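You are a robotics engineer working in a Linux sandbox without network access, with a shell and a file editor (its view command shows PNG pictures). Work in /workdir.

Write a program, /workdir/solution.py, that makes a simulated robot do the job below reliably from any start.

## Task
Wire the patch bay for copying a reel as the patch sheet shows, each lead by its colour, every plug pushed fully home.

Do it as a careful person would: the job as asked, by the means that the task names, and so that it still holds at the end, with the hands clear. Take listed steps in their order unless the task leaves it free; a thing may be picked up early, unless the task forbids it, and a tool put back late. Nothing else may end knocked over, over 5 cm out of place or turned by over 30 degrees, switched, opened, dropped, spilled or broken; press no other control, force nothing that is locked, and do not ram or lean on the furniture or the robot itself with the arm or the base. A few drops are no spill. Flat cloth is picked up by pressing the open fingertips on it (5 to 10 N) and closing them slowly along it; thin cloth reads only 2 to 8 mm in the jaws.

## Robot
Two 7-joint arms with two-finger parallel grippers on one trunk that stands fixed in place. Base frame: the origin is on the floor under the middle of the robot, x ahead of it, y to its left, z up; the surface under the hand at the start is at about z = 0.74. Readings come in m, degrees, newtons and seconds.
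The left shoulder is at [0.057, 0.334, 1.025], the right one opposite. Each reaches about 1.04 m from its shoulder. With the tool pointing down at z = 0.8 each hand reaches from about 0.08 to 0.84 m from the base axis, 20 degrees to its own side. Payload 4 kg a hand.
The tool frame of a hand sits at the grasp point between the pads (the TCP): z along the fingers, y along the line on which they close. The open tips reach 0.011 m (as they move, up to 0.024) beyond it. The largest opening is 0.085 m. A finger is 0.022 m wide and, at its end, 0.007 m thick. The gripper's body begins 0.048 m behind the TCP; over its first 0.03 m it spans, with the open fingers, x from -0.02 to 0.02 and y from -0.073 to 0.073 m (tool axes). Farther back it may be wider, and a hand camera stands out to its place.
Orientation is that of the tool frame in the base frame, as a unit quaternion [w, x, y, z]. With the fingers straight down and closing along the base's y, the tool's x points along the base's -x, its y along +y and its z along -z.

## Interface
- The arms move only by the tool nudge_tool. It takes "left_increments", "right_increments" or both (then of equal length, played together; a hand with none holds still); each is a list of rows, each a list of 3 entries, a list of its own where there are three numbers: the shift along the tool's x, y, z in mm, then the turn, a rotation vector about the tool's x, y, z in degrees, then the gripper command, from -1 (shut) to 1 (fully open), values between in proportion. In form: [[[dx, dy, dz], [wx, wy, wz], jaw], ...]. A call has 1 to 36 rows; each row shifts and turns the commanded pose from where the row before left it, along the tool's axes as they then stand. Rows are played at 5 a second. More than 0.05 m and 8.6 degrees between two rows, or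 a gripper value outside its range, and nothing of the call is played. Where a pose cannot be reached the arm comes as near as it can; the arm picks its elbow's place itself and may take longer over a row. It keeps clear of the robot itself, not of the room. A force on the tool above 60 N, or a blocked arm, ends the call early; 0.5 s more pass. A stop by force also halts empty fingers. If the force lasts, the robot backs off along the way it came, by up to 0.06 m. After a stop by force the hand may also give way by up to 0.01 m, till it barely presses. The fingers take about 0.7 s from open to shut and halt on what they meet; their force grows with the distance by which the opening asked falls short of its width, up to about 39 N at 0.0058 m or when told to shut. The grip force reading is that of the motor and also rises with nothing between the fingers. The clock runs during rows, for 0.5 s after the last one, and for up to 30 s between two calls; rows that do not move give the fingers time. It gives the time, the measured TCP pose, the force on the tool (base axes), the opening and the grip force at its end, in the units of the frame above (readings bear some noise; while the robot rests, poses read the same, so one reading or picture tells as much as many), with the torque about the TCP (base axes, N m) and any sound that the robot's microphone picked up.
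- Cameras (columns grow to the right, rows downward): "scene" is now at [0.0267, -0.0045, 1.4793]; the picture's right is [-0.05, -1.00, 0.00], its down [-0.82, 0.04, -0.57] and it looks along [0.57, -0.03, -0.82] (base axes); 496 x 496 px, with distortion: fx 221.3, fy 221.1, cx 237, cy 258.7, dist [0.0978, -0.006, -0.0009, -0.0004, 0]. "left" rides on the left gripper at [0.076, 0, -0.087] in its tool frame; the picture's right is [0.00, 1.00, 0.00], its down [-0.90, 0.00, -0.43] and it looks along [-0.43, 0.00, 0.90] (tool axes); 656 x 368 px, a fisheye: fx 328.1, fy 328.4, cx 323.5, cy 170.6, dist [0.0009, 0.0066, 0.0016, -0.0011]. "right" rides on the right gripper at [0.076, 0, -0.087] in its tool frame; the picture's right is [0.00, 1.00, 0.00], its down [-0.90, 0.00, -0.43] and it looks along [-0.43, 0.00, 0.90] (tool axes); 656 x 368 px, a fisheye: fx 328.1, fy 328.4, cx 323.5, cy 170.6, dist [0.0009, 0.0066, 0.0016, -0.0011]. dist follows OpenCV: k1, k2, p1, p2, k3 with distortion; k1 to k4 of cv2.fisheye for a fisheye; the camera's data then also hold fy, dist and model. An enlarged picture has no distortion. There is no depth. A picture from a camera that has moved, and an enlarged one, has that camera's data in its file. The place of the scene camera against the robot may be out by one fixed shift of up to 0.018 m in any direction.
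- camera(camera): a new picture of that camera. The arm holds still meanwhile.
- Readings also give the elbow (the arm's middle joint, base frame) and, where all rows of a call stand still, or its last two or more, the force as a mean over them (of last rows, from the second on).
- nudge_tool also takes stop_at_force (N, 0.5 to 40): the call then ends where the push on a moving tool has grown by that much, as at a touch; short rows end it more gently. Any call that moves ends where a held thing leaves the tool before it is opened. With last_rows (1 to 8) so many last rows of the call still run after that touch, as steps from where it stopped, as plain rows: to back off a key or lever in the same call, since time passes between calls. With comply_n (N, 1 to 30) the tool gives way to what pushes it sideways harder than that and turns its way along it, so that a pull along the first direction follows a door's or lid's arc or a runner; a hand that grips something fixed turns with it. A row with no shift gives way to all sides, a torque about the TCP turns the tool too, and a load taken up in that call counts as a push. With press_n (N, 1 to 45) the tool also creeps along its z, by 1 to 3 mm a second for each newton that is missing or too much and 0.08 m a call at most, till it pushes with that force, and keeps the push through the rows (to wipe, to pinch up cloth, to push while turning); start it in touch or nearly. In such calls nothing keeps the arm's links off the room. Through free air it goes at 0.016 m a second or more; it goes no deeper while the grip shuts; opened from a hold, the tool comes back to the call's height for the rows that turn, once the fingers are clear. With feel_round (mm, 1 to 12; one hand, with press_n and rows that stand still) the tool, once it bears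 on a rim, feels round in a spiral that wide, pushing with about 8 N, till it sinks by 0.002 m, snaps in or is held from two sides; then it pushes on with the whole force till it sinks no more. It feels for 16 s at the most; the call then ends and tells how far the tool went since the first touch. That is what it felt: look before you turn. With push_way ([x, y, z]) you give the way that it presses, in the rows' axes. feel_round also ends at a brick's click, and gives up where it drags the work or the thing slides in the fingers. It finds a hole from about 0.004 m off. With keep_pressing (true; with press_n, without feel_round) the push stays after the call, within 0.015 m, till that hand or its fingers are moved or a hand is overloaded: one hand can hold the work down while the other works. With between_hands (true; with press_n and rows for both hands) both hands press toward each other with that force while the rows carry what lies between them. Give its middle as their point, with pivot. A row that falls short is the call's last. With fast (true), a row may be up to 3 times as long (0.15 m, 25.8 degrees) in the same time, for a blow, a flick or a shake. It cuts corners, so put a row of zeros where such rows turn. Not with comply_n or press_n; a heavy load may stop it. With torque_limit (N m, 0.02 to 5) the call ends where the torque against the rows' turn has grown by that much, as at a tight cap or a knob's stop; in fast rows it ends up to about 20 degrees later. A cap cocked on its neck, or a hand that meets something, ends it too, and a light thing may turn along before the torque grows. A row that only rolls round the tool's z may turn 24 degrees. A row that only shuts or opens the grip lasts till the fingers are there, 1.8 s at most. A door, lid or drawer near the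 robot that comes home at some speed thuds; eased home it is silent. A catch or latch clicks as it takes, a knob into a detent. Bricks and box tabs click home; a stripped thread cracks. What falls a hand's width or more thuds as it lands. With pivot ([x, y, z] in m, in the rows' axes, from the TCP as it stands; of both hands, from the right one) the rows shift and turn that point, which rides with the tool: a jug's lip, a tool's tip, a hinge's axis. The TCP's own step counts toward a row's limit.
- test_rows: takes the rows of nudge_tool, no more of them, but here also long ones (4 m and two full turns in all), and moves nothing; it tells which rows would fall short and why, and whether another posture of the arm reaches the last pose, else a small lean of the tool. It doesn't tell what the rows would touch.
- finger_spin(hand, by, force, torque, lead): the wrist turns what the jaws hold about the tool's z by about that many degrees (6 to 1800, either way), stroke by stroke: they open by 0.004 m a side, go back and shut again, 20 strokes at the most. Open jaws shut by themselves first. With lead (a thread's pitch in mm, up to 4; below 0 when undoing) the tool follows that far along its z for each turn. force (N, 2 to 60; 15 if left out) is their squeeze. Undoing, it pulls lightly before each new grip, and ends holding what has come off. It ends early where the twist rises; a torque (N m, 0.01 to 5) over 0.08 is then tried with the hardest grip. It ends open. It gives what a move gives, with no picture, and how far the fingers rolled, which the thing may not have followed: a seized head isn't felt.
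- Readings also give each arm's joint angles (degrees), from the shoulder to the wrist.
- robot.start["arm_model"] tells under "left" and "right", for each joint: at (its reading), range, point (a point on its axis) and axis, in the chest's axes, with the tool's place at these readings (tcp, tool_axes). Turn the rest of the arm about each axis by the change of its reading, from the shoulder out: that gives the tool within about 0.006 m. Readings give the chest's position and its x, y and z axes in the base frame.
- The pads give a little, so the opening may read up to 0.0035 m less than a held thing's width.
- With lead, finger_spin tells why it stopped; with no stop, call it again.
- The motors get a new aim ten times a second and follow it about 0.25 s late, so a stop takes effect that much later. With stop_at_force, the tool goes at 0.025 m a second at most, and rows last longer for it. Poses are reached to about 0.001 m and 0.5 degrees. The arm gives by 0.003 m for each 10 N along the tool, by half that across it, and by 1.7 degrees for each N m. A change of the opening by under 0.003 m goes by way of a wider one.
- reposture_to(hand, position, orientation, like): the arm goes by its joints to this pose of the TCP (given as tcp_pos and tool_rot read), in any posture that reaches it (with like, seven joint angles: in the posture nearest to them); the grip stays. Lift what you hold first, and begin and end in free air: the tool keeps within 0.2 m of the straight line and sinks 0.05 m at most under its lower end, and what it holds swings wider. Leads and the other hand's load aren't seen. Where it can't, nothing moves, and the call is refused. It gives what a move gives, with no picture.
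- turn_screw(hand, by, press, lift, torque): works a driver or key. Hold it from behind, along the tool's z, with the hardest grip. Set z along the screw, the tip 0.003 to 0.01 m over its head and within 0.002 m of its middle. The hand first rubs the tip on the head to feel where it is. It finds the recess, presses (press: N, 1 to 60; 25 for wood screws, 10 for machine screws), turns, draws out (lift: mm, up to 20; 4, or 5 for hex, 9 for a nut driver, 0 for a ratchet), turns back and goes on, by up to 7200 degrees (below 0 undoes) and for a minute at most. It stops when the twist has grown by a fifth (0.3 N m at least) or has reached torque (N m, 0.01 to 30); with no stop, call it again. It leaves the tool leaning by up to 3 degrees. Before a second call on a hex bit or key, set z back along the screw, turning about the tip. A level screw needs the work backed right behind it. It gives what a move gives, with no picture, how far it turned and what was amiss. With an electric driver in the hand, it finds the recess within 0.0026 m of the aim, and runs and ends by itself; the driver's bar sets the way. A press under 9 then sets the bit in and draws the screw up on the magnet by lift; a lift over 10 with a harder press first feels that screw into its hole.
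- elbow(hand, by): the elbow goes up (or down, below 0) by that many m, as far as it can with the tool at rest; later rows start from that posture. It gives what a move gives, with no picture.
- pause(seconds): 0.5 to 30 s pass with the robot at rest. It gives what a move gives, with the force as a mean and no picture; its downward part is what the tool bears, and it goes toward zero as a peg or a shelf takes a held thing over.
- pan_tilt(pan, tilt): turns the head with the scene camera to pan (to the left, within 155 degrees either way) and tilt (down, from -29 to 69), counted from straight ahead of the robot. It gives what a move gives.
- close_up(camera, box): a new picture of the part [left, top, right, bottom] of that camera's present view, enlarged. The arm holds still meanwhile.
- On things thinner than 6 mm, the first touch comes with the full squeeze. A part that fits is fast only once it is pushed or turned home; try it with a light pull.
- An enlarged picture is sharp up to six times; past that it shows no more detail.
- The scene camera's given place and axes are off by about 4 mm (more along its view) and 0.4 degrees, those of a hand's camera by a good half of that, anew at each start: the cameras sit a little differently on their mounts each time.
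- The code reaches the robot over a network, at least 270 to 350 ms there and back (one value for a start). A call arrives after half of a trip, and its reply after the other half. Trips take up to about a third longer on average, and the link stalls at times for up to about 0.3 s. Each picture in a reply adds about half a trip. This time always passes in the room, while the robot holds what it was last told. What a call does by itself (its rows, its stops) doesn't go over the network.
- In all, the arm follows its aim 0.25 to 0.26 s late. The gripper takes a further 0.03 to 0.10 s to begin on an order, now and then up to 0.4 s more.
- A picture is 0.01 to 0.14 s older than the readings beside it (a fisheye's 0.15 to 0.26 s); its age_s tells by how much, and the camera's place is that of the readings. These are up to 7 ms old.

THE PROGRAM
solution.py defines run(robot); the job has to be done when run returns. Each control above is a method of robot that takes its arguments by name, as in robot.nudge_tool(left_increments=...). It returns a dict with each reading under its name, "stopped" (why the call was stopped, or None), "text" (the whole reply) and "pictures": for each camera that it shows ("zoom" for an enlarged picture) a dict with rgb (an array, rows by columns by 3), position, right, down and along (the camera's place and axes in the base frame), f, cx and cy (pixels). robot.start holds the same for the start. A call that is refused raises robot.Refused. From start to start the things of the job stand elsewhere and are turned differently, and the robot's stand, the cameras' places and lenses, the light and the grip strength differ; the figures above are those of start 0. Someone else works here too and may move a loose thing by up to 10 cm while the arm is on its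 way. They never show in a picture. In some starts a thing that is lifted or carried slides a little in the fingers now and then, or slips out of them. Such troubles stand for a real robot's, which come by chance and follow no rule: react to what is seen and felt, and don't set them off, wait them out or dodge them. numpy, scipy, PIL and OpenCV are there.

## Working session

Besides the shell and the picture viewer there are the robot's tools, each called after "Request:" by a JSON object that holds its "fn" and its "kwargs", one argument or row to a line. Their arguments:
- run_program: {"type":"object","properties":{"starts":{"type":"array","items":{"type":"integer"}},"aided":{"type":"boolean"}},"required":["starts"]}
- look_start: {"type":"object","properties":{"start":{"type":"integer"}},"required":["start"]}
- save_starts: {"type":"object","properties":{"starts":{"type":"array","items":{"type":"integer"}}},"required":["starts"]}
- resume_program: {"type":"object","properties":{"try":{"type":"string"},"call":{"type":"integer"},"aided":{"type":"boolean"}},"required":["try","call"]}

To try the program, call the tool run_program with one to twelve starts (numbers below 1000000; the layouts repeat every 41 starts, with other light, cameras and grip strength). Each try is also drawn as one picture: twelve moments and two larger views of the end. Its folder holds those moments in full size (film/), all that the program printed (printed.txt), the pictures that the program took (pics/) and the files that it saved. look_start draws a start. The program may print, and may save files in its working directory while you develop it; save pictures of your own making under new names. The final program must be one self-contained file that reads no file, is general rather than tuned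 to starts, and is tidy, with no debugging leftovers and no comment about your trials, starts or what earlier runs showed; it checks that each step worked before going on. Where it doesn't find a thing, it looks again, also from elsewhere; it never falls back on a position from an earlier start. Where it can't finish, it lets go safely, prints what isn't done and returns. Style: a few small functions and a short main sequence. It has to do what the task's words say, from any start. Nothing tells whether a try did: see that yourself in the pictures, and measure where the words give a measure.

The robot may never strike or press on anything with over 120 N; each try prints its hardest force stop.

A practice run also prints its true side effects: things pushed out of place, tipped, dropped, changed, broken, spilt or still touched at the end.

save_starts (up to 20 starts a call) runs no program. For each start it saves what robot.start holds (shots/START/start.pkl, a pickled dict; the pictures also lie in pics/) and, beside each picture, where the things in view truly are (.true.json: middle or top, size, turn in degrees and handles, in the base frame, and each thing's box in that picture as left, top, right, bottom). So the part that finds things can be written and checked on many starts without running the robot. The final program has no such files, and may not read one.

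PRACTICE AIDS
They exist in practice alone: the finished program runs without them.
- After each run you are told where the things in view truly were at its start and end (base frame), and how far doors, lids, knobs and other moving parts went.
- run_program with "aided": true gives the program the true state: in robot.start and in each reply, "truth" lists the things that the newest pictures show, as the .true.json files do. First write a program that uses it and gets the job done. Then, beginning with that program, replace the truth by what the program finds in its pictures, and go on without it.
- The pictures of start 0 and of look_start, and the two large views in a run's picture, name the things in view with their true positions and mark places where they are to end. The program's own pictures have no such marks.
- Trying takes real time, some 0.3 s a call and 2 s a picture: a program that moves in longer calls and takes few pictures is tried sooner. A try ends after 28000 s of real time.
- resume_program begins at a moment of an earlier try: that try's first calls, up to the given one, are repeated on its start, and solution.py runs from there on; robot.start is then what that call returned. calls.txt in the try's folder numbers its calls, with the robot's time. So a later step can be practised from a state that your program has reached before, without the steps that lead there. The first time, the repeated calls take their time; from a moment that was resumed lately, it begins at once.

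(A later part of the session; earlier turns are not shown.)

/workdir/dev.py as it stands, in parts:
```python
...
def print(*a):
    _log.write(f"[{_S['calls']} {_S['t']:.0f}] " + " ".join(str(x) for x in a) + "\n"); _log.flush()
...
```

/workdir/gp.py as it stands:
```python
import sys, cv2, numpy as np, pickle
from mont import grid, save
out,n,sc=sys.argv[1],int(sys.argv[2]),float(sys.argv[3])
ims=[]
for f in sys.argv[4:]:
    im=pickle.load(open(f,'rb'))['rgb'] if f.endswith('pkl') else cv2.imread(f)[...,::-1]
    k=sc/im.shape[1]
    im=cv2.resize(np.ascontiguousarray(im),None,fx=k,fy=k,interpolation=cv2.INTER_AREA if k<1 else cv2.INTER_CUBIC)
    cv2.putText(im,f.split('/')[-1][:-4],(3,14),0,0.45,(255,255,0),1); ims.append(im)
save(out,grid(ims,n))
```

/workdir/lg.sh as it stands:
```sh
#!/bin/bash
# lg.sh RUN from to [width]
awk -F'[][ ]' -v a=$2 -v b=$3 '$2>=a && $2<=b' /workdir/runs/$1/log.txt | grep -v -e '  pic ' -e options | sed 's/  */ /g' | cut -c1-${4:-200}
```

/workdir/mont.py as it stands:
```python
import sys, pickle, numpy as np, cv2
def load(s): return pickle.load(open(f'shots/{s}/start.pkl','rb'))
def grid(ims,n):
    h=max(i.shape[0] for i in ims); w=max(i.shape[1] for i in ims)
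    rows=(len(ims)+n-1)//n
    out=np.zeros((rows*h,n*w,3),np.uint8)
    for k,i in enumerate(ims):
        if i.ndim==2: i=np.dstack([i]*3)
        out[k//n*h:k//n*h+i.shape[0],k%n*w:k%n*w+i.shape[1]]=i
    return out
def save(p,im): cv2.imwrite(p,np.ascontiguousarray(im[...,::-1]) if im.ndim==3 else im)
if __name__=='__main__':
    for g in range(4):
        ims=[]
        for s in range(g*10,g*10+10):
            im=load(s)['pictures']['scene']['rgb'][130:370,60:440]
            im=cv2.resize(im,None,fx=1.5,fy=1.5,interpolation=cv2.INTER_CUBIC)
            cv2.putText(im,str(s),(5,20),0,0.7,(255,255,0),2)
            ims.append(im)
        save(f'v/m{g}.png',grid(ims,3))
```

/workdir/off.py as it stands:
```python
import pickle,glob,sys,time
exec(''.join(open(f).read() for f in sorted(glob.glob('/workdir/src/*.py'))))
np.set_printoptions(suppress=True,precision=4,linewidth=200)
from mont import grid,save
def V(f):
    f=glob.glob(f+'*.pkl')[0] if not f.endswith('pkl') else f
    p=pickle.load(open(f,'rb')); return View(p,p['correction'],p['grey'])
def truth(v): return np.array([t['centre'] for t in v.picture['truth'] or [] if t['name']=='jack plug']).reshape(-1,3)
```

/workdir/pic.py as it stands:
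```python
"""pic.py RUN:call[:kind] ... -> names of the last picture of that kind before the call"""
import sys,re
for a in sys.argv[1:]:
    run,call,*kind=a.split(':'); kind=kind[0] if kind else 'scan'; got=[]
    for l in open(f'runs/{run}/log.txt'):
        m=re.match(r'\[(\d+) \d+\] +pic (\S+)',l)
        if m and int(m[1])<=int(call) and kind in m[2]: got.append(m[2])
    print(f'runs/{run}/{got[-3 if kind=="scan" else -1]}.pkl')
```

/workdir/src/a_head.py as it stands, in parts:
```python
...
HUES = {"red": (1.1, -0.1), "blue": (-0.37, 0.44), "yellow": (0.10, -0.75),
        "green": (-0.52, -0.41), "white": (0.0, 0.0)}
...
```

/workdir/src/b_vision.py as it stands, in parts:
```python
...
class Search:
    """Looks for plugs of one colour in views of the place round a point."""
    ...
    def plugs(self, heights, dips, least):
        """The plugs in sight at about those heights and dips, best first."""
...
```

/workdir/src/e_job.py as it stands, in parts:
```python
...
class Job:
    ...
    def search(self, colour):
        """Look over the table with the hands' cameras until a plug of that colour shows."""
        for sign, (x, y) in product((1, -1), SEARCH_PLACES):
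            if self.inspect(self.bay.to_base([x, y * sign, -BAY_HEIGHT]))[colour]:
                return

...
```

View /workdir/v/a.png

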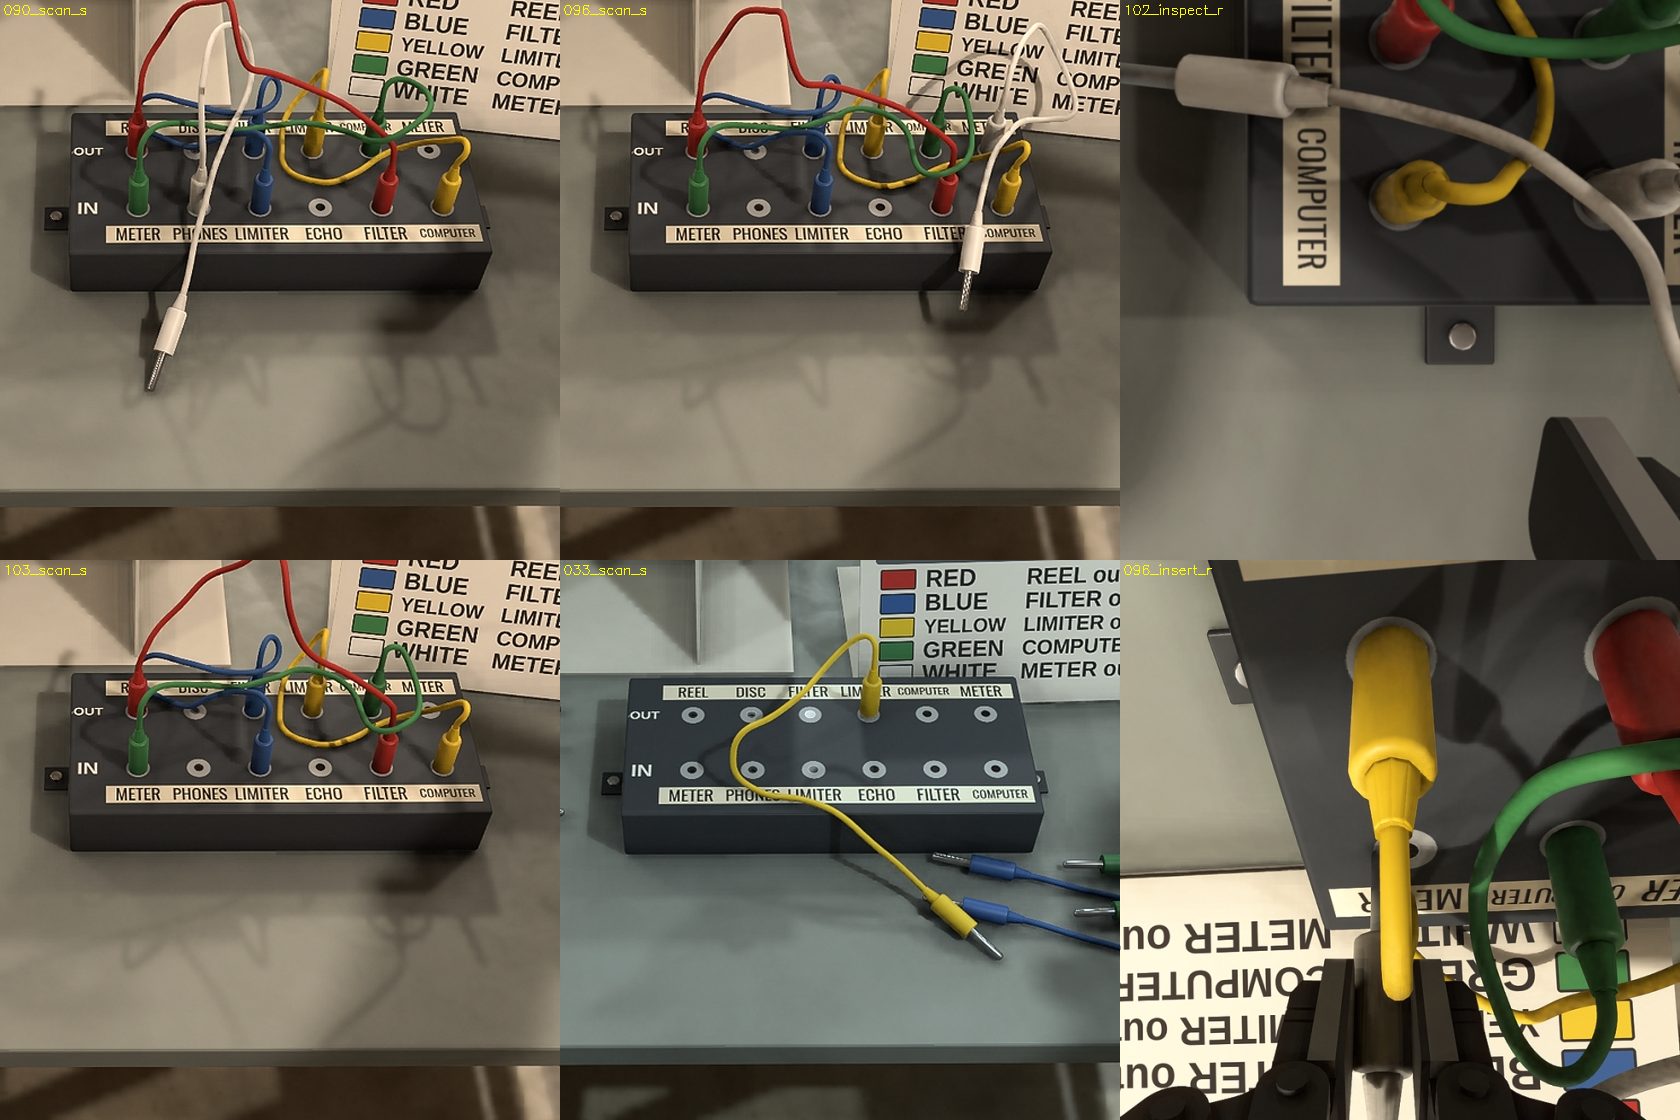

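```bash
cd /workdir && for s in 1 4 8 10 12 14 19 25 27 33 36 38; do grep -A2 ' home .*snap' runs/023_start$s/log.txt | grep -E 'grip.* d(1.|2.|3.)\)' | sed -E 's/.*grip (.)[a-z]* .*\(\[ *([^]]*)\] (h\S+ d[0-9]+)\).*\] +(\[.*\])/\1 \2 \3 \4/' | sed "s/^/$s /;s/  */ /g"; done; ./lg.sh 023_start36 479 496 260; grep options runs/023_start36/log.txt | sed -n '8p' | sed 's/np.float64//g' | cut -c1-600
```

```text
1 l 0.6063 -0.0095 0.8117 h-5 d11 [ 100 106 78 112 0 -21 -107]
1 l 0.6063 -0.0096 0.8119 h-5 d11 [ 100 106 78 112 0 -21 -107]
1 l 0.6062 0.1315 0.8105 h-5 d11 [ 84 100 64 130 -20 -54 -82]
1 l 0.6062 0.1315 0.8106 h-5 d11 [ 84 100 64 130 -20 -54 -82]
1 l 0.6067 0.1314 0.8098 h-5 d11 [ 81 95 58 129 -25 -58 -73]
1 l 0.6067 0.1315 0.8098 h-5 d11 [ 81 95 58 129 -25 -58 -73]
1 l 0.6063 0.0377 0.8097 h-5 d11 [ 32 71 -20 117 144 95 -169]
1 l 0.6063 0.0378 0.8098 h-5 d11 [ 32 71 -20 117 144 95 -169]
4 r 0.6067 -0.1195 0.8103 h5 d11 [ 22 73 -18 126 155 103 -172]
4 r 0.6067 -0.1195 0.8104 h5 d11 [ 22 73 -18 126 155 103 -172]
4 r 0.6054 -0.1195 0.8109 h5 d11 [ 83 95 60 128 -25 -54 -74]
4 r 0.6054 -0.1195 0.8111 h5 d11 [ 83 95 60 128 -25 -54 -74]
4 r 0.6076 -0.2545 0.8118 h-15 d10 [ 84 109 71 130 -11 -35 -102]
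4 r 0.6076 -0.2545 0.8119 h-15 d10 [ 84 109 71 130 -11 -35 -102]
4 r 0.6085 -0.2542 0.8121 h-15 d11 [ 80 99 64 129 -24 -38 -82]
4 r 0.6084 -0.2543 0.8121 h-15 d11 [ 80 99 64 129 -24 -38 -82]
4 l 0.6059 -0.2101 0.8095 h-5 d11 [ 94 91 63 76 52 21 -140]
4 l 0.6059 -0.2101 0.8096 h-5 d11 [ 94 91 63 76 52 21 -140]
4 r 0.6062 -0.0258 0.8101 h5 d11 [ 98 108 77 118 -3 -28 -106]
4 r 0.6062 -0.0258 0.8101 h5 d11 [ 98 108 77 118 -3 -28 -106]
4 l 0.6085 -0.0692 0.8131 h-5 d11 [ 101 106 81 103 20 -11 -126]
8 l 0.5083 -0.1602 0.8104 h-5 d11 [ 63 71 -15 93 116 84 -159]
8 l 0.5083 -0.1602 0.8104 h-5 d11 [ 63 71 -15 93 116 84 -159]
8 r 0.5084 -0.0663 0.8118 h-5 d11 [ 38 76 -32 122 124 113 -175]
8 r 0.5085 -0.0663 0.812 h-5 d11 [ 38 76 -32 122 124 113 -175]
8 r 0.5081 0.0245 0.8125 h4 d11 [ 44 74 -30 117 130 106 -168]
8 r 0.5081 0.0246 0.8126 h4 d11 [ 44 74 -30 117 130 106 -168]
10 r 0.5067 0.0802 0.8123 h5 d11 [ 51 72 -26 108 125 98 -164]
10 r 0.5066 0.0801 0.8121 h5 d11 [ 51 72 -26 108 125 98 -164]
10 l 0.5067 -0.0102 0.809 h-5 d11 [ 48 72 -22 120 128 102 -176]
10 l 0.5067 -0.0103 0.8092 h-5 d11 [ 48 72 -22 120 128 102 -176]
10 l 0.5061 0.0368 0.8137 h-5 d12 [ 39 75 -28 127 134 111 -175]
10 l 0.5061 0.0368 0.8136 h-5 d12 [ 39 75 -28 127 134 111 -175]
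10 r 0.5067 0.174 0.8107 h5 d11 [ 72 71 -1 90 108 74 -161]
10 r 0.5067 0.174 0.8108 h5 d11 [ 72 71 -1 90 108 74 -161]
10 r 0.5081 0.1275 0.8139 h5 d11 [ 55 72 -25 99 122 93 -159]
10 r 0.5081 0.1273 0.8137 h5 d11 [ 55 72 -25 99 122 93 -159]
12 r 0.6577 0.0297 0.8135 h5 d11 [ 92 103 79 104 -3 -19 -100]
12 r 0.6578 0.0296 0.8135 h5 d11 [ 92 103 79 104 -3 -19 -100]
12 l 0.6562 -0.1069 0.8102 h-4 d10 [ 94 104 81 90 22 -4 -125]
12 l 0.6562 -0.107 0.8104 h-4 d10 [ 94 104 81 90 22 -4 -125]
12 l 0.6547 -0.0598 0.8101 h-4 d11 [ 94 106 82 98 13 -12 -119]
12 l 0.6547 -0.0599 0.8102 h-4 d11 [ 94 106 82 98 13 -12 -119]
12 r 0.6566 0.1235 0.8124 h5 d11 [ 94 102 81 88 33 -3 -134]
12 r 0.6566 0.1235 0.8126 h5 d11 [ 94 102 81 88 33 -3 -134]
14 r 0.6563 0.0799 0.8128 h5 d11 [ 94 105 82 96 15 -10 -120]
14 r 0.6563 0.0798 0.8127 h5 d11 [ 94 105 82 96 15 -10 -120]
14 l 0.6564 -0.0104 0.8107 h-5 d11 [ 93 109 82 106 5 -22 -113]
14 l 0.6564 -0.0104 0.8108 h-5 d11 [ 93 109 82 106 5 -22 -113]
14 r 0.6564 0.1743 0.8113 h4 d11 [ 90 94 69 77 56 13 -147]
14 r 0.6565 0.1743 0.8115 h4 d11 [ 90 94 69 77 56 13 -147]
14 l 0.6567 0.0369 0.8156 h-5 d11 [ 90 107 79 113 -3 -31 -104]
14 l 0.6567 0.0369 0.8155 h-5 d11 [ 90 107 79 113 -3 -31 -104]
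19 r 0.6567 -0.1202 0.8104 h5 d11 [ 83 110 77 121 -9 -47 -100]
19 r 0.6568 -0.1202 0.8105 h5 d11 [ 83 110 77 121 -9 -47 -100]
19 r 0.6574 -0.12 0.8133 h5 d11 [ 73 88 57 121 -24 -56 -63]
19 r 0.6574 -0.1202 0.8131 h5 d11 [ 73 88 57 121 -24 -56 -63]
19 l 0.6568 -0.1633 0.8122 h-5 d11 [ 92 97 75 80 36 6 -132]
19 l 0.6568 -0.1634 0.8122 h-5 d11 [ 92 97 75 80 36 6 -132]
25 r 0.6562 -0.0688 0.812 h5 d11 [ 85 99 69 116 -18 -40 -81]
25 r 0.6562 -0.0689 0.812 h5 d11 [ 85 99 69 116 -18 -40 -81]
25 r 0.6563 0.0251 0.8112 h5 d11 [ 93 105 80 104 0 -19 -104]
25 r 0.6562 0.0253 0.8114 h5 d11 [ 93 105 80 104 0 -19 -104]
25 l 0.6565 -0.1599 0.81 h-5 d11 [ 92 97 74 81 46 7 -142]
25 l 0.6565 -0.16 0.8102 h-5 d11 [ 92 97 74 81 46 7 -142]
27 r 0.6564 -0.0689 0.8118 h5 d11 [ 84 98 69 116 -18 -40 -80]
27 r 0.6564 -0.0689 0.8118 h5 d11 [ 84 98 69 116 -18 -40 -80]
27 l 0.6546 -0.2065 0.8104 h-5 d11 [ 88 92 65 71 50 18 -138]
27 l 0.6546 -0.2065 0.8106 h-5 d11 [ 88 92 65 71 50 18 -138]
27 l 0.6563 -0.1593 0.8109 h-5 d11 [ 92 98 75 81 44 6 -141]
27 l 0.6563 -0.1594 0.811 h-5 d11 [ 92 98 75 81 44 6 -141]
27 r 0.6557 0.0249 0.8109 h5 d11 [ 93 106 81 104 3 -19 -109]
27 r 0.6557 0.0251 0.8109 h5 d11 [ 93 106 81 104 3 -19 -109]
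27 r 0.6565 -0.0223 0.8099 h5 d11 [ 90 104 76 111 -8 -29 -96]
27 r 0.6565 -0.0222 0.81 h5 d11 [ 90 104 76 111 -8 -29 -96]
33 r 0.6567 0.0303 0.8111 h5 d11 [ 93 106 81 104 3 -19 -108]
33 r 0.6568 0.0303 0.8112 h5 d11 [ 93 106 81 104 3 -19 -108]
33 l 0.6575 -0.0597 0.8103 h-4 d11 [ 94 108 85 98 24 -13 -132]
33 l 0.6575 -0.0599 0.8104 h-5 d11 [ 94 108 85 98 24 -13 -132]
33 l 0.6569 -0.0599 0.8076 h-5 d11 [ 94 107 83 98 17 -12 -123]
33 l 0.6569 -0.0598 0.8076 h-4 d11 [ 94 107 83 98 17 -12 -123]
33 l 0.6564 -0.0128 0.8111 h-4 d10 [ 38 70 -13 103 140 82 -166]
33 l 0.6564 -0.0128 0.8113 h-4 d10 [ 38 70 -13 103 140 82 -166]
36 r 0.6501 -0.1199 0.8101 h5 d10 [ 79 97 64 122 -21 -51 -77]
36 r 0.6501 -0.1198 0.8102 h5 d10 [ 79 97 64 122 -21 -51 -77]
36 l 0.6563 -0.2094 0.8103 h-5 d11 [ 87 90 61 70 58 21 -142]
36 l 0.6563 -0.2095 0.8105 h-5 d11 [ 87 90 61 70 58 21 -142]
36 l 0.6573 -0.1627 0.8134 h-5 d11 [ 61 73 6 79 116 59 -158]
36 l 0.6573 -0.1627 0.8135 h-5 d11 [ 61 73 6 79 116 59 -158]
36 r 0.6563 -0.2132 0.8105 h5 d10 [ 49 80 40 128 -19 -83 -46]
36 r 0.6563 -0.2132 0.8108 h5 d10 [ 49 80 40 128 -19 -83 -46]
36 l 0.6547 -0.0215 0.8118 h-5 d11 [ 93 108 83 105 8 -21 -115]
36 l 0.6547 -0.0215 0.8118 h-5 d11 [ 93 108 83 105 8 -21 -115]
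38 r 0.6581 -0.2101 0.812 h5 d12 [ 45 76 35 127 -18 -84 -39]
38 r 0.6581 -0.2101 0.812 h5 d12 [ 45 76 35 127 -18 -84 -39]
38 r 0.6579 -0.0694 0.8129 h6 d11 [ 81 93 63 117 -22 -44 -70]
38 r 0.658 -0.0692 0.8131 h6 d11 [ 81 93 63 117 -22 -44 -70]
38 l 0.6563 -0.1599 0.8091 h-4 d11 [ 91 96 73 80 50 9 -144]
38 l 0.6563 -0.16 0.8092 h-4 d11 [ 91 96 73 80 50 9 -144]
38 r 0.6568 0.0248 0.8108 h5 d11 [ 93 106 80 104 0 -19 -106]
38 r 0.6568 0.0249 0.811 h5 d11 [ 93 106 80 104 0 -19 -106]
[479 971] > advance [green]
[479 971] > inspect [[ 0.7525 -0.368 0.7475]]
[483 979] < inspect {green: [P([ 0.7525 -0.4125 0.7475] h124 d-0 s0.94 e[1, 0, 1])]} cpu 0.8
[484 979] > take [right, G(P([ 0.7525 -0.4125 0.7475] h124 d-0 s0.94 e[1, 0, 1]) open 0.022 tilt 80 along 0.035 bank 0), green]
[486 983] relook 0.93 [-0.5275 0.0162 0. ] -0.36064920312060167
[491 992] grip right 0.0 0.0065 41.7 ([ 0.7351 -0.3864 0.7657] h123 d80) [-0.2, 0.0, 1.2] [-16 79 -43 27 34 87 122]
[491 992] hold [-1.1 -0. -0. ]
[491 992] > put_down [right, green]
[494 1004] grip right 0.026 0.0259 0.2 ([ 0.7357 -0.3869 0.7658] h123 d80) [1.2, -0.2, 0.2] [-16 78 -42 28 33 86 122]
[495 1006] ! advance the green plug had to be moved first
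[495 1006] Not done: the green plug had to be moved first
[495 1006] > scan []
[316 629]   options [((0.9), 'r', 30, 0.0, 0, 0), ((2.3), 'r', 30, 0.0, 7, 0), ((2.3), 'r', 30, 0.0, -7, 0), ((2.6), 'l', -78, 0.0, 0, 10), ((2.8), 'r', -78, 0.0, 0, 10), ((2.8), 'l', -68, 0.0, 0, 10), ((2.8), 'l', -78, 0.0, 0, 10), ((2.9), 'r', 30, 0.0, 0, 10), ((3.0), 'r', -68, 0.0, 0, 10), ((3.0), 'l', -58, 0.0, 0, 10), ((3.0), 'l', -68, 0.0, 0, 10), ((3.2), 'r', -58, 0.0, 0, 10)]
```

```bash
cd /workdir && python gp.py v/a.png 3 560 $(python pic.py 023_start36:484:inspect 023_start36:490:take 023_start19:110:insert 023_start19:150:insert 023_start19:200:insert 023_start19:275 ); ./lg.sh 023_start8 636 648 250
```

```text
[636 1287] grip left 0.0 0.0147 29.4 ([0.4353 0.2891 0.7661] h-74 d102) [0.2, 0.2, 1.1] [ -1 42 -22 114 40 41 24]
[636 1287] hold [-1.4 0. 0.4]
[636 1287] > plug_in [left, T(10 h175), red]
[640 1309] SHORT left ([ 0.4693 -0.1148 0.9237] h-5 d40) for ([ 0.5067 -0.1125 0.8642] h355 d12) [ -89 -43 -139 102 48 21 -102]
[640 1309] TEXT left hand out of reach, approached as far as the arm can: row 3 (row 3: the arm would meet the robot's body; short by 0.004 m and 3.0 degrees) left joints allow a turn about the tool's z of: [300.0, 0.0]
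[640 1309] ! plug_in the left hand did not get where it was sent
[640 1309] > put_down [left, red]
[645 1329] grip left 0.026 0.0257 0.6 ([ 0.3992 -0.1886 0.7727] h80 d87) [0.3, -0.4, 0.1] [-112 -62 -150 61 -26 66 -120]
[646 1331] ! advance the left hand did not get where it was sent
[646 1331] Not done: the left hand did not get where it was sent
[646 1331] > scan []
[647 1334] EXTRA nudge_tool {'heard': 'thud'} None
```

View /workdir/v/a.png

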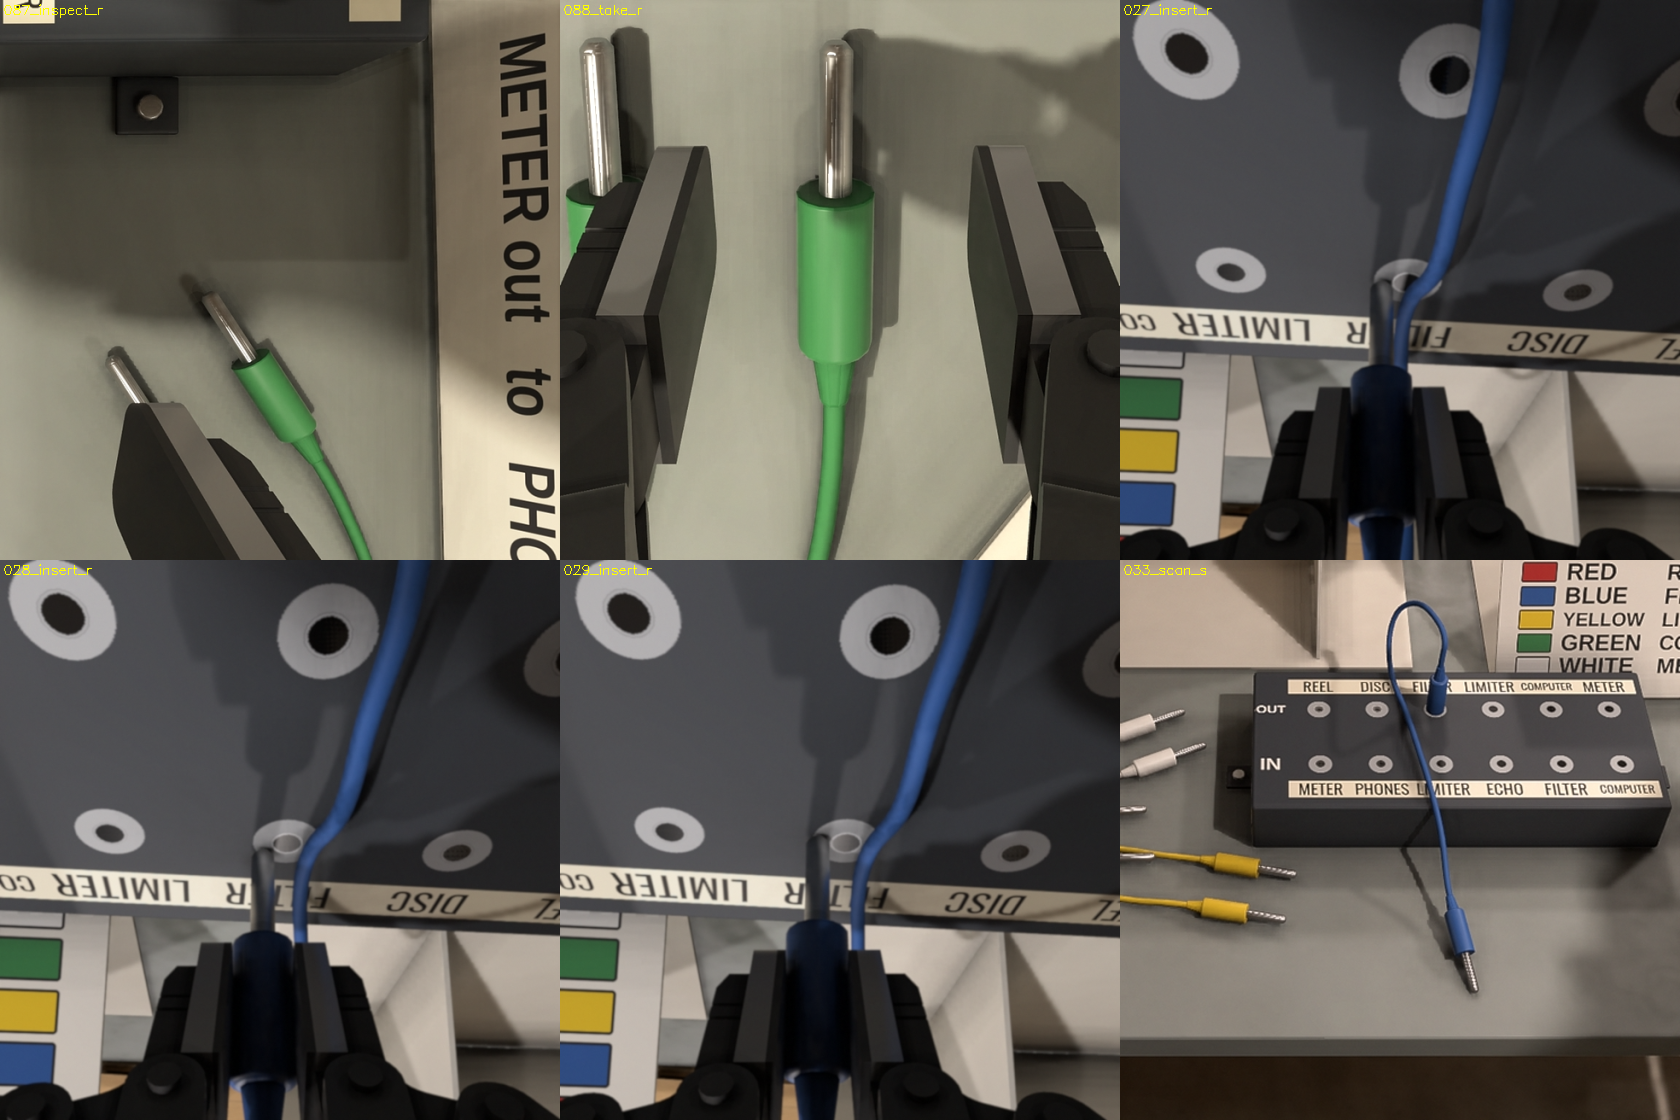

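```bash
cd /workdir && cat > elb.py <<'E'
import pickle,numpy as np,sys
from scipy.spatial.transform import Rotation as R
np.set_printoptions(suppress=True,precision=3,linewidth=200)
st=pickle.load(open('shots/0/start.pkl','rb'))
def fk(side,q):
    m=st['arm_model'][side]; J=m['joints'] if 'joints' in m else m
    P=[np.array(j['point'],float) for j in J]+[np.array(m['tcp'],float)]; A=[np.array(j['axis'],float) for j in J]
    for i,j in enumerate(J):
        r=R.from_rotvec(A[i]*np.radians(q[i]-j['at']))
        for k in range(i+1,8): P[k]=P[i]+r.apply(P[k]-P[i])
        for k in range(i+1,7): A[k]=r.apply(A[k])
    return np.array(P)+[0,0,1.0247]
if __name__=='__main__':
    print({k:(v if k!='joints' else [(j['range'],j['point'],j['axis']) for j in v]) for k,v in st['arm_model']['left'].items()})
    for side,q in (('left',[101,106,81,103,20,-11,-126]),('left',[100,106,78,112,0,-21,-107]),('right',[98,108,77,118,-3,-28,-106]),('left',[94,91,63,76,52,21,-140]),('right',[93,106,81,104,3,-19,-109]),('right',[83,110,77,121,-9,-47,-100]),('left',[48,72,-22,120,128,102,-176])):
        p=fk(side,q); print(side,q,'elbow',p[3],'wrist',p[5],'tcp',p[7])
E
python elb.py; ls runs/023_start4/ | grep -v pkl; ls runs/023_start4/film
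```

```text
{'at': [-37.61, 25.1, -65.97, 86.43, 22.96, 83.33, 151.01], 'range': [[-175.0, 175.0], [-126.0, 126.0], [-175.0, 175.0], [2.0, 145.0], [-175.0, 175.0], [-117.0, 117.0], [-175.0, 175.0]], 'point': [[0.06, 0.33, -0.1284], [0.0567, 0.3343, 0.0], [0.1235, 0.3938, 0.1905], [0.1916, 0.443, 0.3835], [0.3701, 0.3374, 0.3618], [0.4621, 0.2862, 0.3495], [0.462, 0.2861, 0.1821]], 'axis': [[0.0, 0.0, -1.0], [-0.6103, 0.7922, 0.0], [0.336, 0.2589, 0.9056], [0.4066, 0.8274, -0.3874], [0.8689, -0.4813, -0.116], [0.4846, 0.8748, 0.0], [0.0002, -0.0001, -1.0]], 'slides': [False, False, False, False, False, False, False], 'tcp': [0.462, 0.286, 0.04], 'tool_axes': [[-1.0, -0.0001, -0.0002], [-0.0001, 1.0, -0.0001], [0.0002, -0.0001, -1.0]]}
calls.txt
film
film.png
log.txt
pics
printed.txt
solution.py
00_0s.png
01_37s.png
02_88s.png
03_134s.png
04_205s.png
05_299s.png
06_470s.png
07_654s.png
08_814s.png
09_957s.png
10_1193s.png
11_1324s.pngTraceback (most recent call last):
  File "/workdir/elb.py", line 16, in <module>
    p=fk(side,q); print(side,q,'elbow',p[3],'wrist',p[5],'tcp',p[7])
  File "/workdir/elb.py", line 7, in fk
    P=[np.array(j['point'],float) for j in J]+[np.array(m['tcp'],float)]; A=[np.array(j['axis'],float) for j in J]
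                ~^^^^^^^^^
TypeError: string indices must be integers, not 'str'
```

```bash
cd /workdir && cat > elb.py <<'E'
import pickle,numpy as np,sys
from scipy.spatial.transform import Rotation as R
np.set_printoptions(suppress=True,precision=3,linewidth=200)
st=pickle.load(open('shots/0/start.pkl','rb'))
def fk(side,q):
    m=st['arm_model'][side]
    P=[np.array(j,float) for j in m['point']]+[np.array(m['tcp'],float)]; A=[np.array(j,float) for j in m['axis']]
    for i in range(7):
        r=R.from_rotvec(A[i]*np.radians(q[i]-m['at'][i]))
        for k in range(i+1,8): P[k]=P[i]+r.apply(P[k]-P[i])
        for k in range(i+1,7): A[k]=r.apply(A[k])
    return np.array(P)+[0,0,1.0247]
if __name__=='__main__':
    for side,q in (('left',[101,106,81,103,20,-11,-126]),('left',[100,106,78,112,0,-21,-107]),('right',[98,108,77,118,-3,-28,-106]),('left',[94,91,63,76,52,21,-140]),('right',[93,106,81,104,3,-19,-109]),('right',[83,110,77,121,-9,-47,-100]),('left',[48,72,-22,120,128,102,-176]),('left',[32,71,-20,117,144,95,-169])):
        p=fk(side,q); print(side,q,'elbow',p[3],'wrist',p[5],'tcp',p[7])
E
python elb.py; grep -n -i -E "leant" runs/023_start*/calls.txt runs/023_start*/log.txt | cut -c1-200; sed -n '538,542p' runs/023_start4/calls.txt | cut -c1-200; python gp.py v/a.png 2 800 runs/023_start4/film/09_957s.png runs/023_start4/film/11_1324s.png
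```

```text
left [101, 106, 81, 103, 20, -11, -126] elbow [-0.006 -0.067  0.903] wrist [ 0.306 -0.043  0.87 ] tcp [ 0.608 -0.069  0.808]
left [100, 106, 78, 112, 0, -21, -107] elbow [ 0.    -0.068  0.903] wrist [0.303 0.012 0.871] tcp [ 0.605 -0.018  0.81 ]
right [98, 108, 77, 118, -3, -28, -106] elbow [0.015 0.066 0.889] wrist [ 0.304 -0.057  0.869] tcp [ 0.606 -0.034  0.81 ]
left [94, 91, 63, 76, 52, 21, -140] elbow [ 0.04  -0.09   1.012] wrist [ 0.303 -0.182  0.866] tcp [ 0.606 -0.206  0.809]
right [93, 106, 81, 104, 3, -19, -109] elbow [0.05  0.073 0.903] wrist [0.354 0.    0.872] tcp [0.657 0.027 0.813]
right [83, 110, 77, 121, -9, -47, -100] elbow [0.118 0.059 0.875] wrist [ 0.356 -0.147  0.867] tcp [ 0.658 -0.116  0.809]
left [48, 72, -22, 120, 128, 102, -176] elbow [0.332 0.037 1.157] wrist [0.203 0.019 0.871] tcp [ 0.506 -0.008  0.812]
left [32, 71, -20, 117, 144, 95, -169] elbow [0.4   0.124 1.164] wrist [0.304 0.065 0.87 ] tcp [0.606 0.041 0.809]
runs/023_start4/log.txt:368:[540 1105]   EXTRA nudge_tool {'the left forearm leant on something, up to 14 N': ''} None
538 1101.9 s nudge_tool
539 1102.9 s nudge_tool
540 1105.2 s nudge_tool
541 1106.3 s nudge_tool
542 1111.6 s nudge_tool
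```

View /workdir/v/a.png

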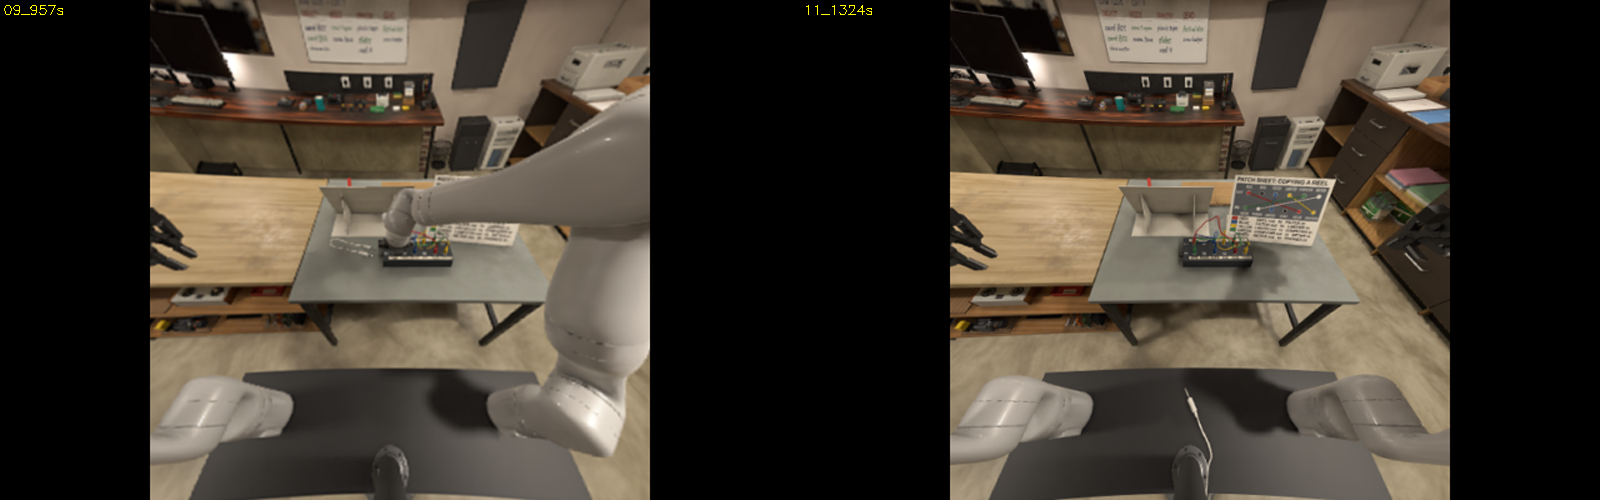

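```bash
cd /workdir && python - <<'E'
import re,glob
for d in sorted(glob.glob('runs/023_start*')):
    cur=None
    for l in open(d+'/log.txt'):
        m=re.search(r'\[(\d+).*> take \[(\w)\w+, G\(P\(\[([^]]*)\] h(\S+) d(\S+) s(\S+) e(\[[^]]*\]).* tilt (\S+) along 0.0 bank (\S+)\)',l)
        if m:
            cur=None
            if float(m[8])<0: cur=f'{d[14:]}@{m[1]} {m[2]} z{m[3].split()[2]} d{m[5]} e{m[7]} b{m[9]}'; pk=[]
        if cur:
            if 'relook' in l: cur+=' rl'+' '.join(f'{float(x):.1f}' for x in re.search(r'\[([^]]*)\] \S+$',l.strip())[1].split()[:2])
            if '  hold' in l: cur+=' hold'+re.sub(' +',' ',l.split('hold')[1].strip())
            if 'rings' in l: cur+=' r'+re.sub(' +',' ',l.split('rings')[1].strip())
            m=re.search(r'peck \((\S+), (\S+), .*\) (\S+) ',l[:l.rfind('[')])
            if m: pk.append((round(float(m[1])*1000,1),round(float(m[2])*1000,1),float(m[3])))
            if ' home ' in l or 'Not done' in l:
                if len(pk)>2 or 'd-0' not in cur: print(cur,'first',pk[:1],'last',pk[-1:],len(pk),l.split('] ')[1].strip()[:18])
                cur=None
E
```

```text
1@291 l z0.757 d13 e[-1, 0, 1] b0 rl-1.1 0.8 hold[ 1.2 0. -2. ] r3 [0. 0.2 0. ] first [(0.0, 7.0, -1.2)] last [(-3.6, 0.0, -9.5)] 8 home 19.7 snap
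10@161 l z0.7475 d-0 e[0, 0, 0] b0 rl-1.9 -1.0 hold[1.4 0. 0.3] r1 [-0.2 0.3 0. ] first [(0.0, 7.0, -2.3)] last [(1.8, 0.0, -9.4)] 3 home 19.0 snap
10@396 l z0.7604 d30 e[0, 0, -1] b0 rl-0.2 -1.3 hold[-0.4 0. 0.5] r2 [-0.1 -0. 0. ] first [(0.0, 7.0, -1.5)] last [(3.6, 0.0, -9.4)] 7 home 33.4
10@618 r z0.7475 d-0 e[0, 0, -1] b0 rl-1.9 3.0 hold[0. 0. 0.5] r0 [0. 0. 0.] first [(0.0, 7.0, -0.0)] last [(-5.4, 0.0, -9.4)] 10 home 41.3
19@280 r z0.7536 d-3 e[0, 1, 2] b0 rl2.2 -1.1 hold[ 0.4 -0. -0.5] r2 [ 0.7 -0.4 0. ] first [(0.0, 7.0, -2.2)] last [(-7.2, 0.0, 0.3)] 12 Not done: the pin 
19@399 r z0.7537 d10 e[1, 1, 2] b0 rl-0.3 -0.5 hold[-0.3 0. -1.7] r2 [ 0.9 -0.1 0. ] first [(0.0, 7.0, 0.6)] last [(-3.6, 0.0, -11.1)] 8 home 23.1 snap
25@370 r z0.7538 d6 e[-1, -1, -2] b0 rl-0.4 0.1 hold[ 0.3 0. -0.7] r2 [ 2.6 -0.6 0. ] first [(0.0, 7.0, -2.9)] last [(-5.4, 0.0, -5.9)] 10 Not done: the pin 
25@440 r z0.7475 d-0 e[0, 1, 0] b0 rl-0.2 0.2 hold[ 0.1 -0. 0. ] r1 [ 2.5 -0.8 0. ] first [(0.0, 7.0, -1.3)] last [(-1.8, 0.0, -11.9)] 4 home 21.3 snap
27@144 r z0.7475 d-0 e[0, -1, -1] b0 rl-0.4 -1.4 hold[-0.8 -0. 0.5] r2 [-0.3 0.2 0. ] first [(0.0, 7.0, -1.7)] last [(-1.8, 0.0, -11.6)] 4 home 21.7 snap
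33@266 l z0.7475 d-0 e[-1, -1, -2] b0 rl-1.0 -1.7 hold[1.1 0. 0.3] r1 [-0.4 0.1 0. ] first [(0.0, 7.0, -3.9)] last [(-1.8, 0.0, -9.3)] 4 home 17.5 snap
38@134 r z0.7505 d9 e[0, 0, -2] b0 rl-0.9 -2.0 hold[0.5 0. 0.2] r1 [ 0.4 -0.8 0. ] first [(0.0, 7.0, -1.1)] last [(0.0, 0.0, -10.6)] 2 home 22.4 snap
38@345 r z0.7528 d4 e[0, 0, 0] b0 rl0.2 -1.5 hold[-0.9 0. -1.4] r2 [ 1.1 -1.3 0. ] first [(0.0, 7.0, -0.3)] last [(-5.4, 0.0, -9.0)] 10 home 42.4
38@512 l z0.7475 d-0 e[0, 0, -1] b0 rl-1.3 1.6 hold[ 0.8 -0. 0. ] r2 [-1.2 -0.2 0. ] first [(0.0, 7.0, -2.7)] last [(-1.8, 0.0, -9.7)] 4 home 19.1 snap
4@255 r z0.7475 d-0 e[-1, 0, -2] b0 rl-1.8 -2.2 hold[ 0.7 -0. 0. ] r1 [0.6 0. 0. ] first [(0.0, 7.0, -3.4)] last [(-5.4, 0.0, -9.2)] 10 home 35.9
4@492 l z0.7475 d-0 e[-1, 1, -1] b0 rl0.2 -0.4 hold[-0.7 -0. 0.5] r2 [0.3 0.2 0. ] first [(0.0, 7.0, -0.5)] last [(3.6, 0.0, -9.1)] 7 home 23.4 snap
8@92 l z0.7572 d14 e[-1, 1, -1] b0 rl-1.5 0.7 hold[ 0.2 -0. -1.2] r1 [0.8 0.3 0. ] first [(0.0, 7.0, -1.5)] last [(-3.6, 0.0, -9.1)] 8 home 20.3 snap
8@377 r z0.7475 d-0 e[1, 0, 1] b0 rl-1.0 1.4 hold[-0.3 0. 0.1] r1 [ 1.4 -0.8 0. ] first [(0.0, 7.0, 1.1)] last [(-1.8, 0.0, -13.6)] 4 home 23.7
```

```bash
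cd /workdir && cat > t12.py <<'E'
from off import *
import re
rows=[]
for d in sorted(glob.glob('runs/023_start*')):
    fs=sorted(glob.glob(d+'/*_inspect_*.pkl'))
    for a,b in list(zip(fs[::2],fs[1::2]))[:9]:
        vs=[V(a),V(b)]; T=truth(vs[1]); pt=vs[0].picture['point']
        if not len(T): continue
        for c in HUES:
            s=Search(vs,c,pt)
            for p in s.plugs(0.7475+np.arange(0,0.03,0.004),[-25,0,25,50],0.8):
                e=p.centre+0.009*p.axis-T; k=np.linalg.norm(e,axis=1).argmin()
                if np.linalg.norm(e[k])<0.006 and T[k,2]<0.775: rows.append((T[k,2],p.centre[2],p.dip,p.score,c=='white'))
R=np.array(rows); np.save('v/z.npy',R)
for z in np.unique(R[:,0]):
    r=R[R[:,0]==z]; print(z,len(r),'rise',np.round(np.percentile(r[:,1]-0.7475,[0,5,50,95,100])*1000,1),'dip',np.round(np.percentile(r[:,2],[0,5,50,95,100])))
E
time python t12.py
```

```text
0.747 86 rise [-4.4 -3.  -0.5  1.1  2.1] dip [-27.  -5.  -0.   7.  10.]
0.748 50 rise [-3.1 -2.2 -0.2  2.7  3.4] dip [-5. -3.  2.  7.  9.]
0.749 8 rise [0.2 0.5 2.  2.6 2.7] dip [ 4.  5. 10. 12. 12.]
0.75 4 rise [2.1 2.2 3.  5.8 6.2] dip [ 6.  6. 10. 16. 17.]
0.751 2 rise [3.  3.3 6.  8.8 9.1] dip [9. 9. 9. 9. 9.]
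0.752 4 rise [2.4 2.5 4.  6.  6.1] dip [-3. -2.  4.  5.  5.]
0.753 1 rise [8.8 8.8 8.8 8.8 8.8] dip [10. 10. 10. 10. 10.]
0.754 4 rise [7.7 7.8 8.8 9.3 9.3] dip [-6. -3. 13. 20. 21.]
0.756 1 rise [9.7 9.7 9.7 9.7 9.7] dip [14. 14. 14. 14. 14.]
real	2m32.464s
user	2m23.498s
sys	0m8.209s
```

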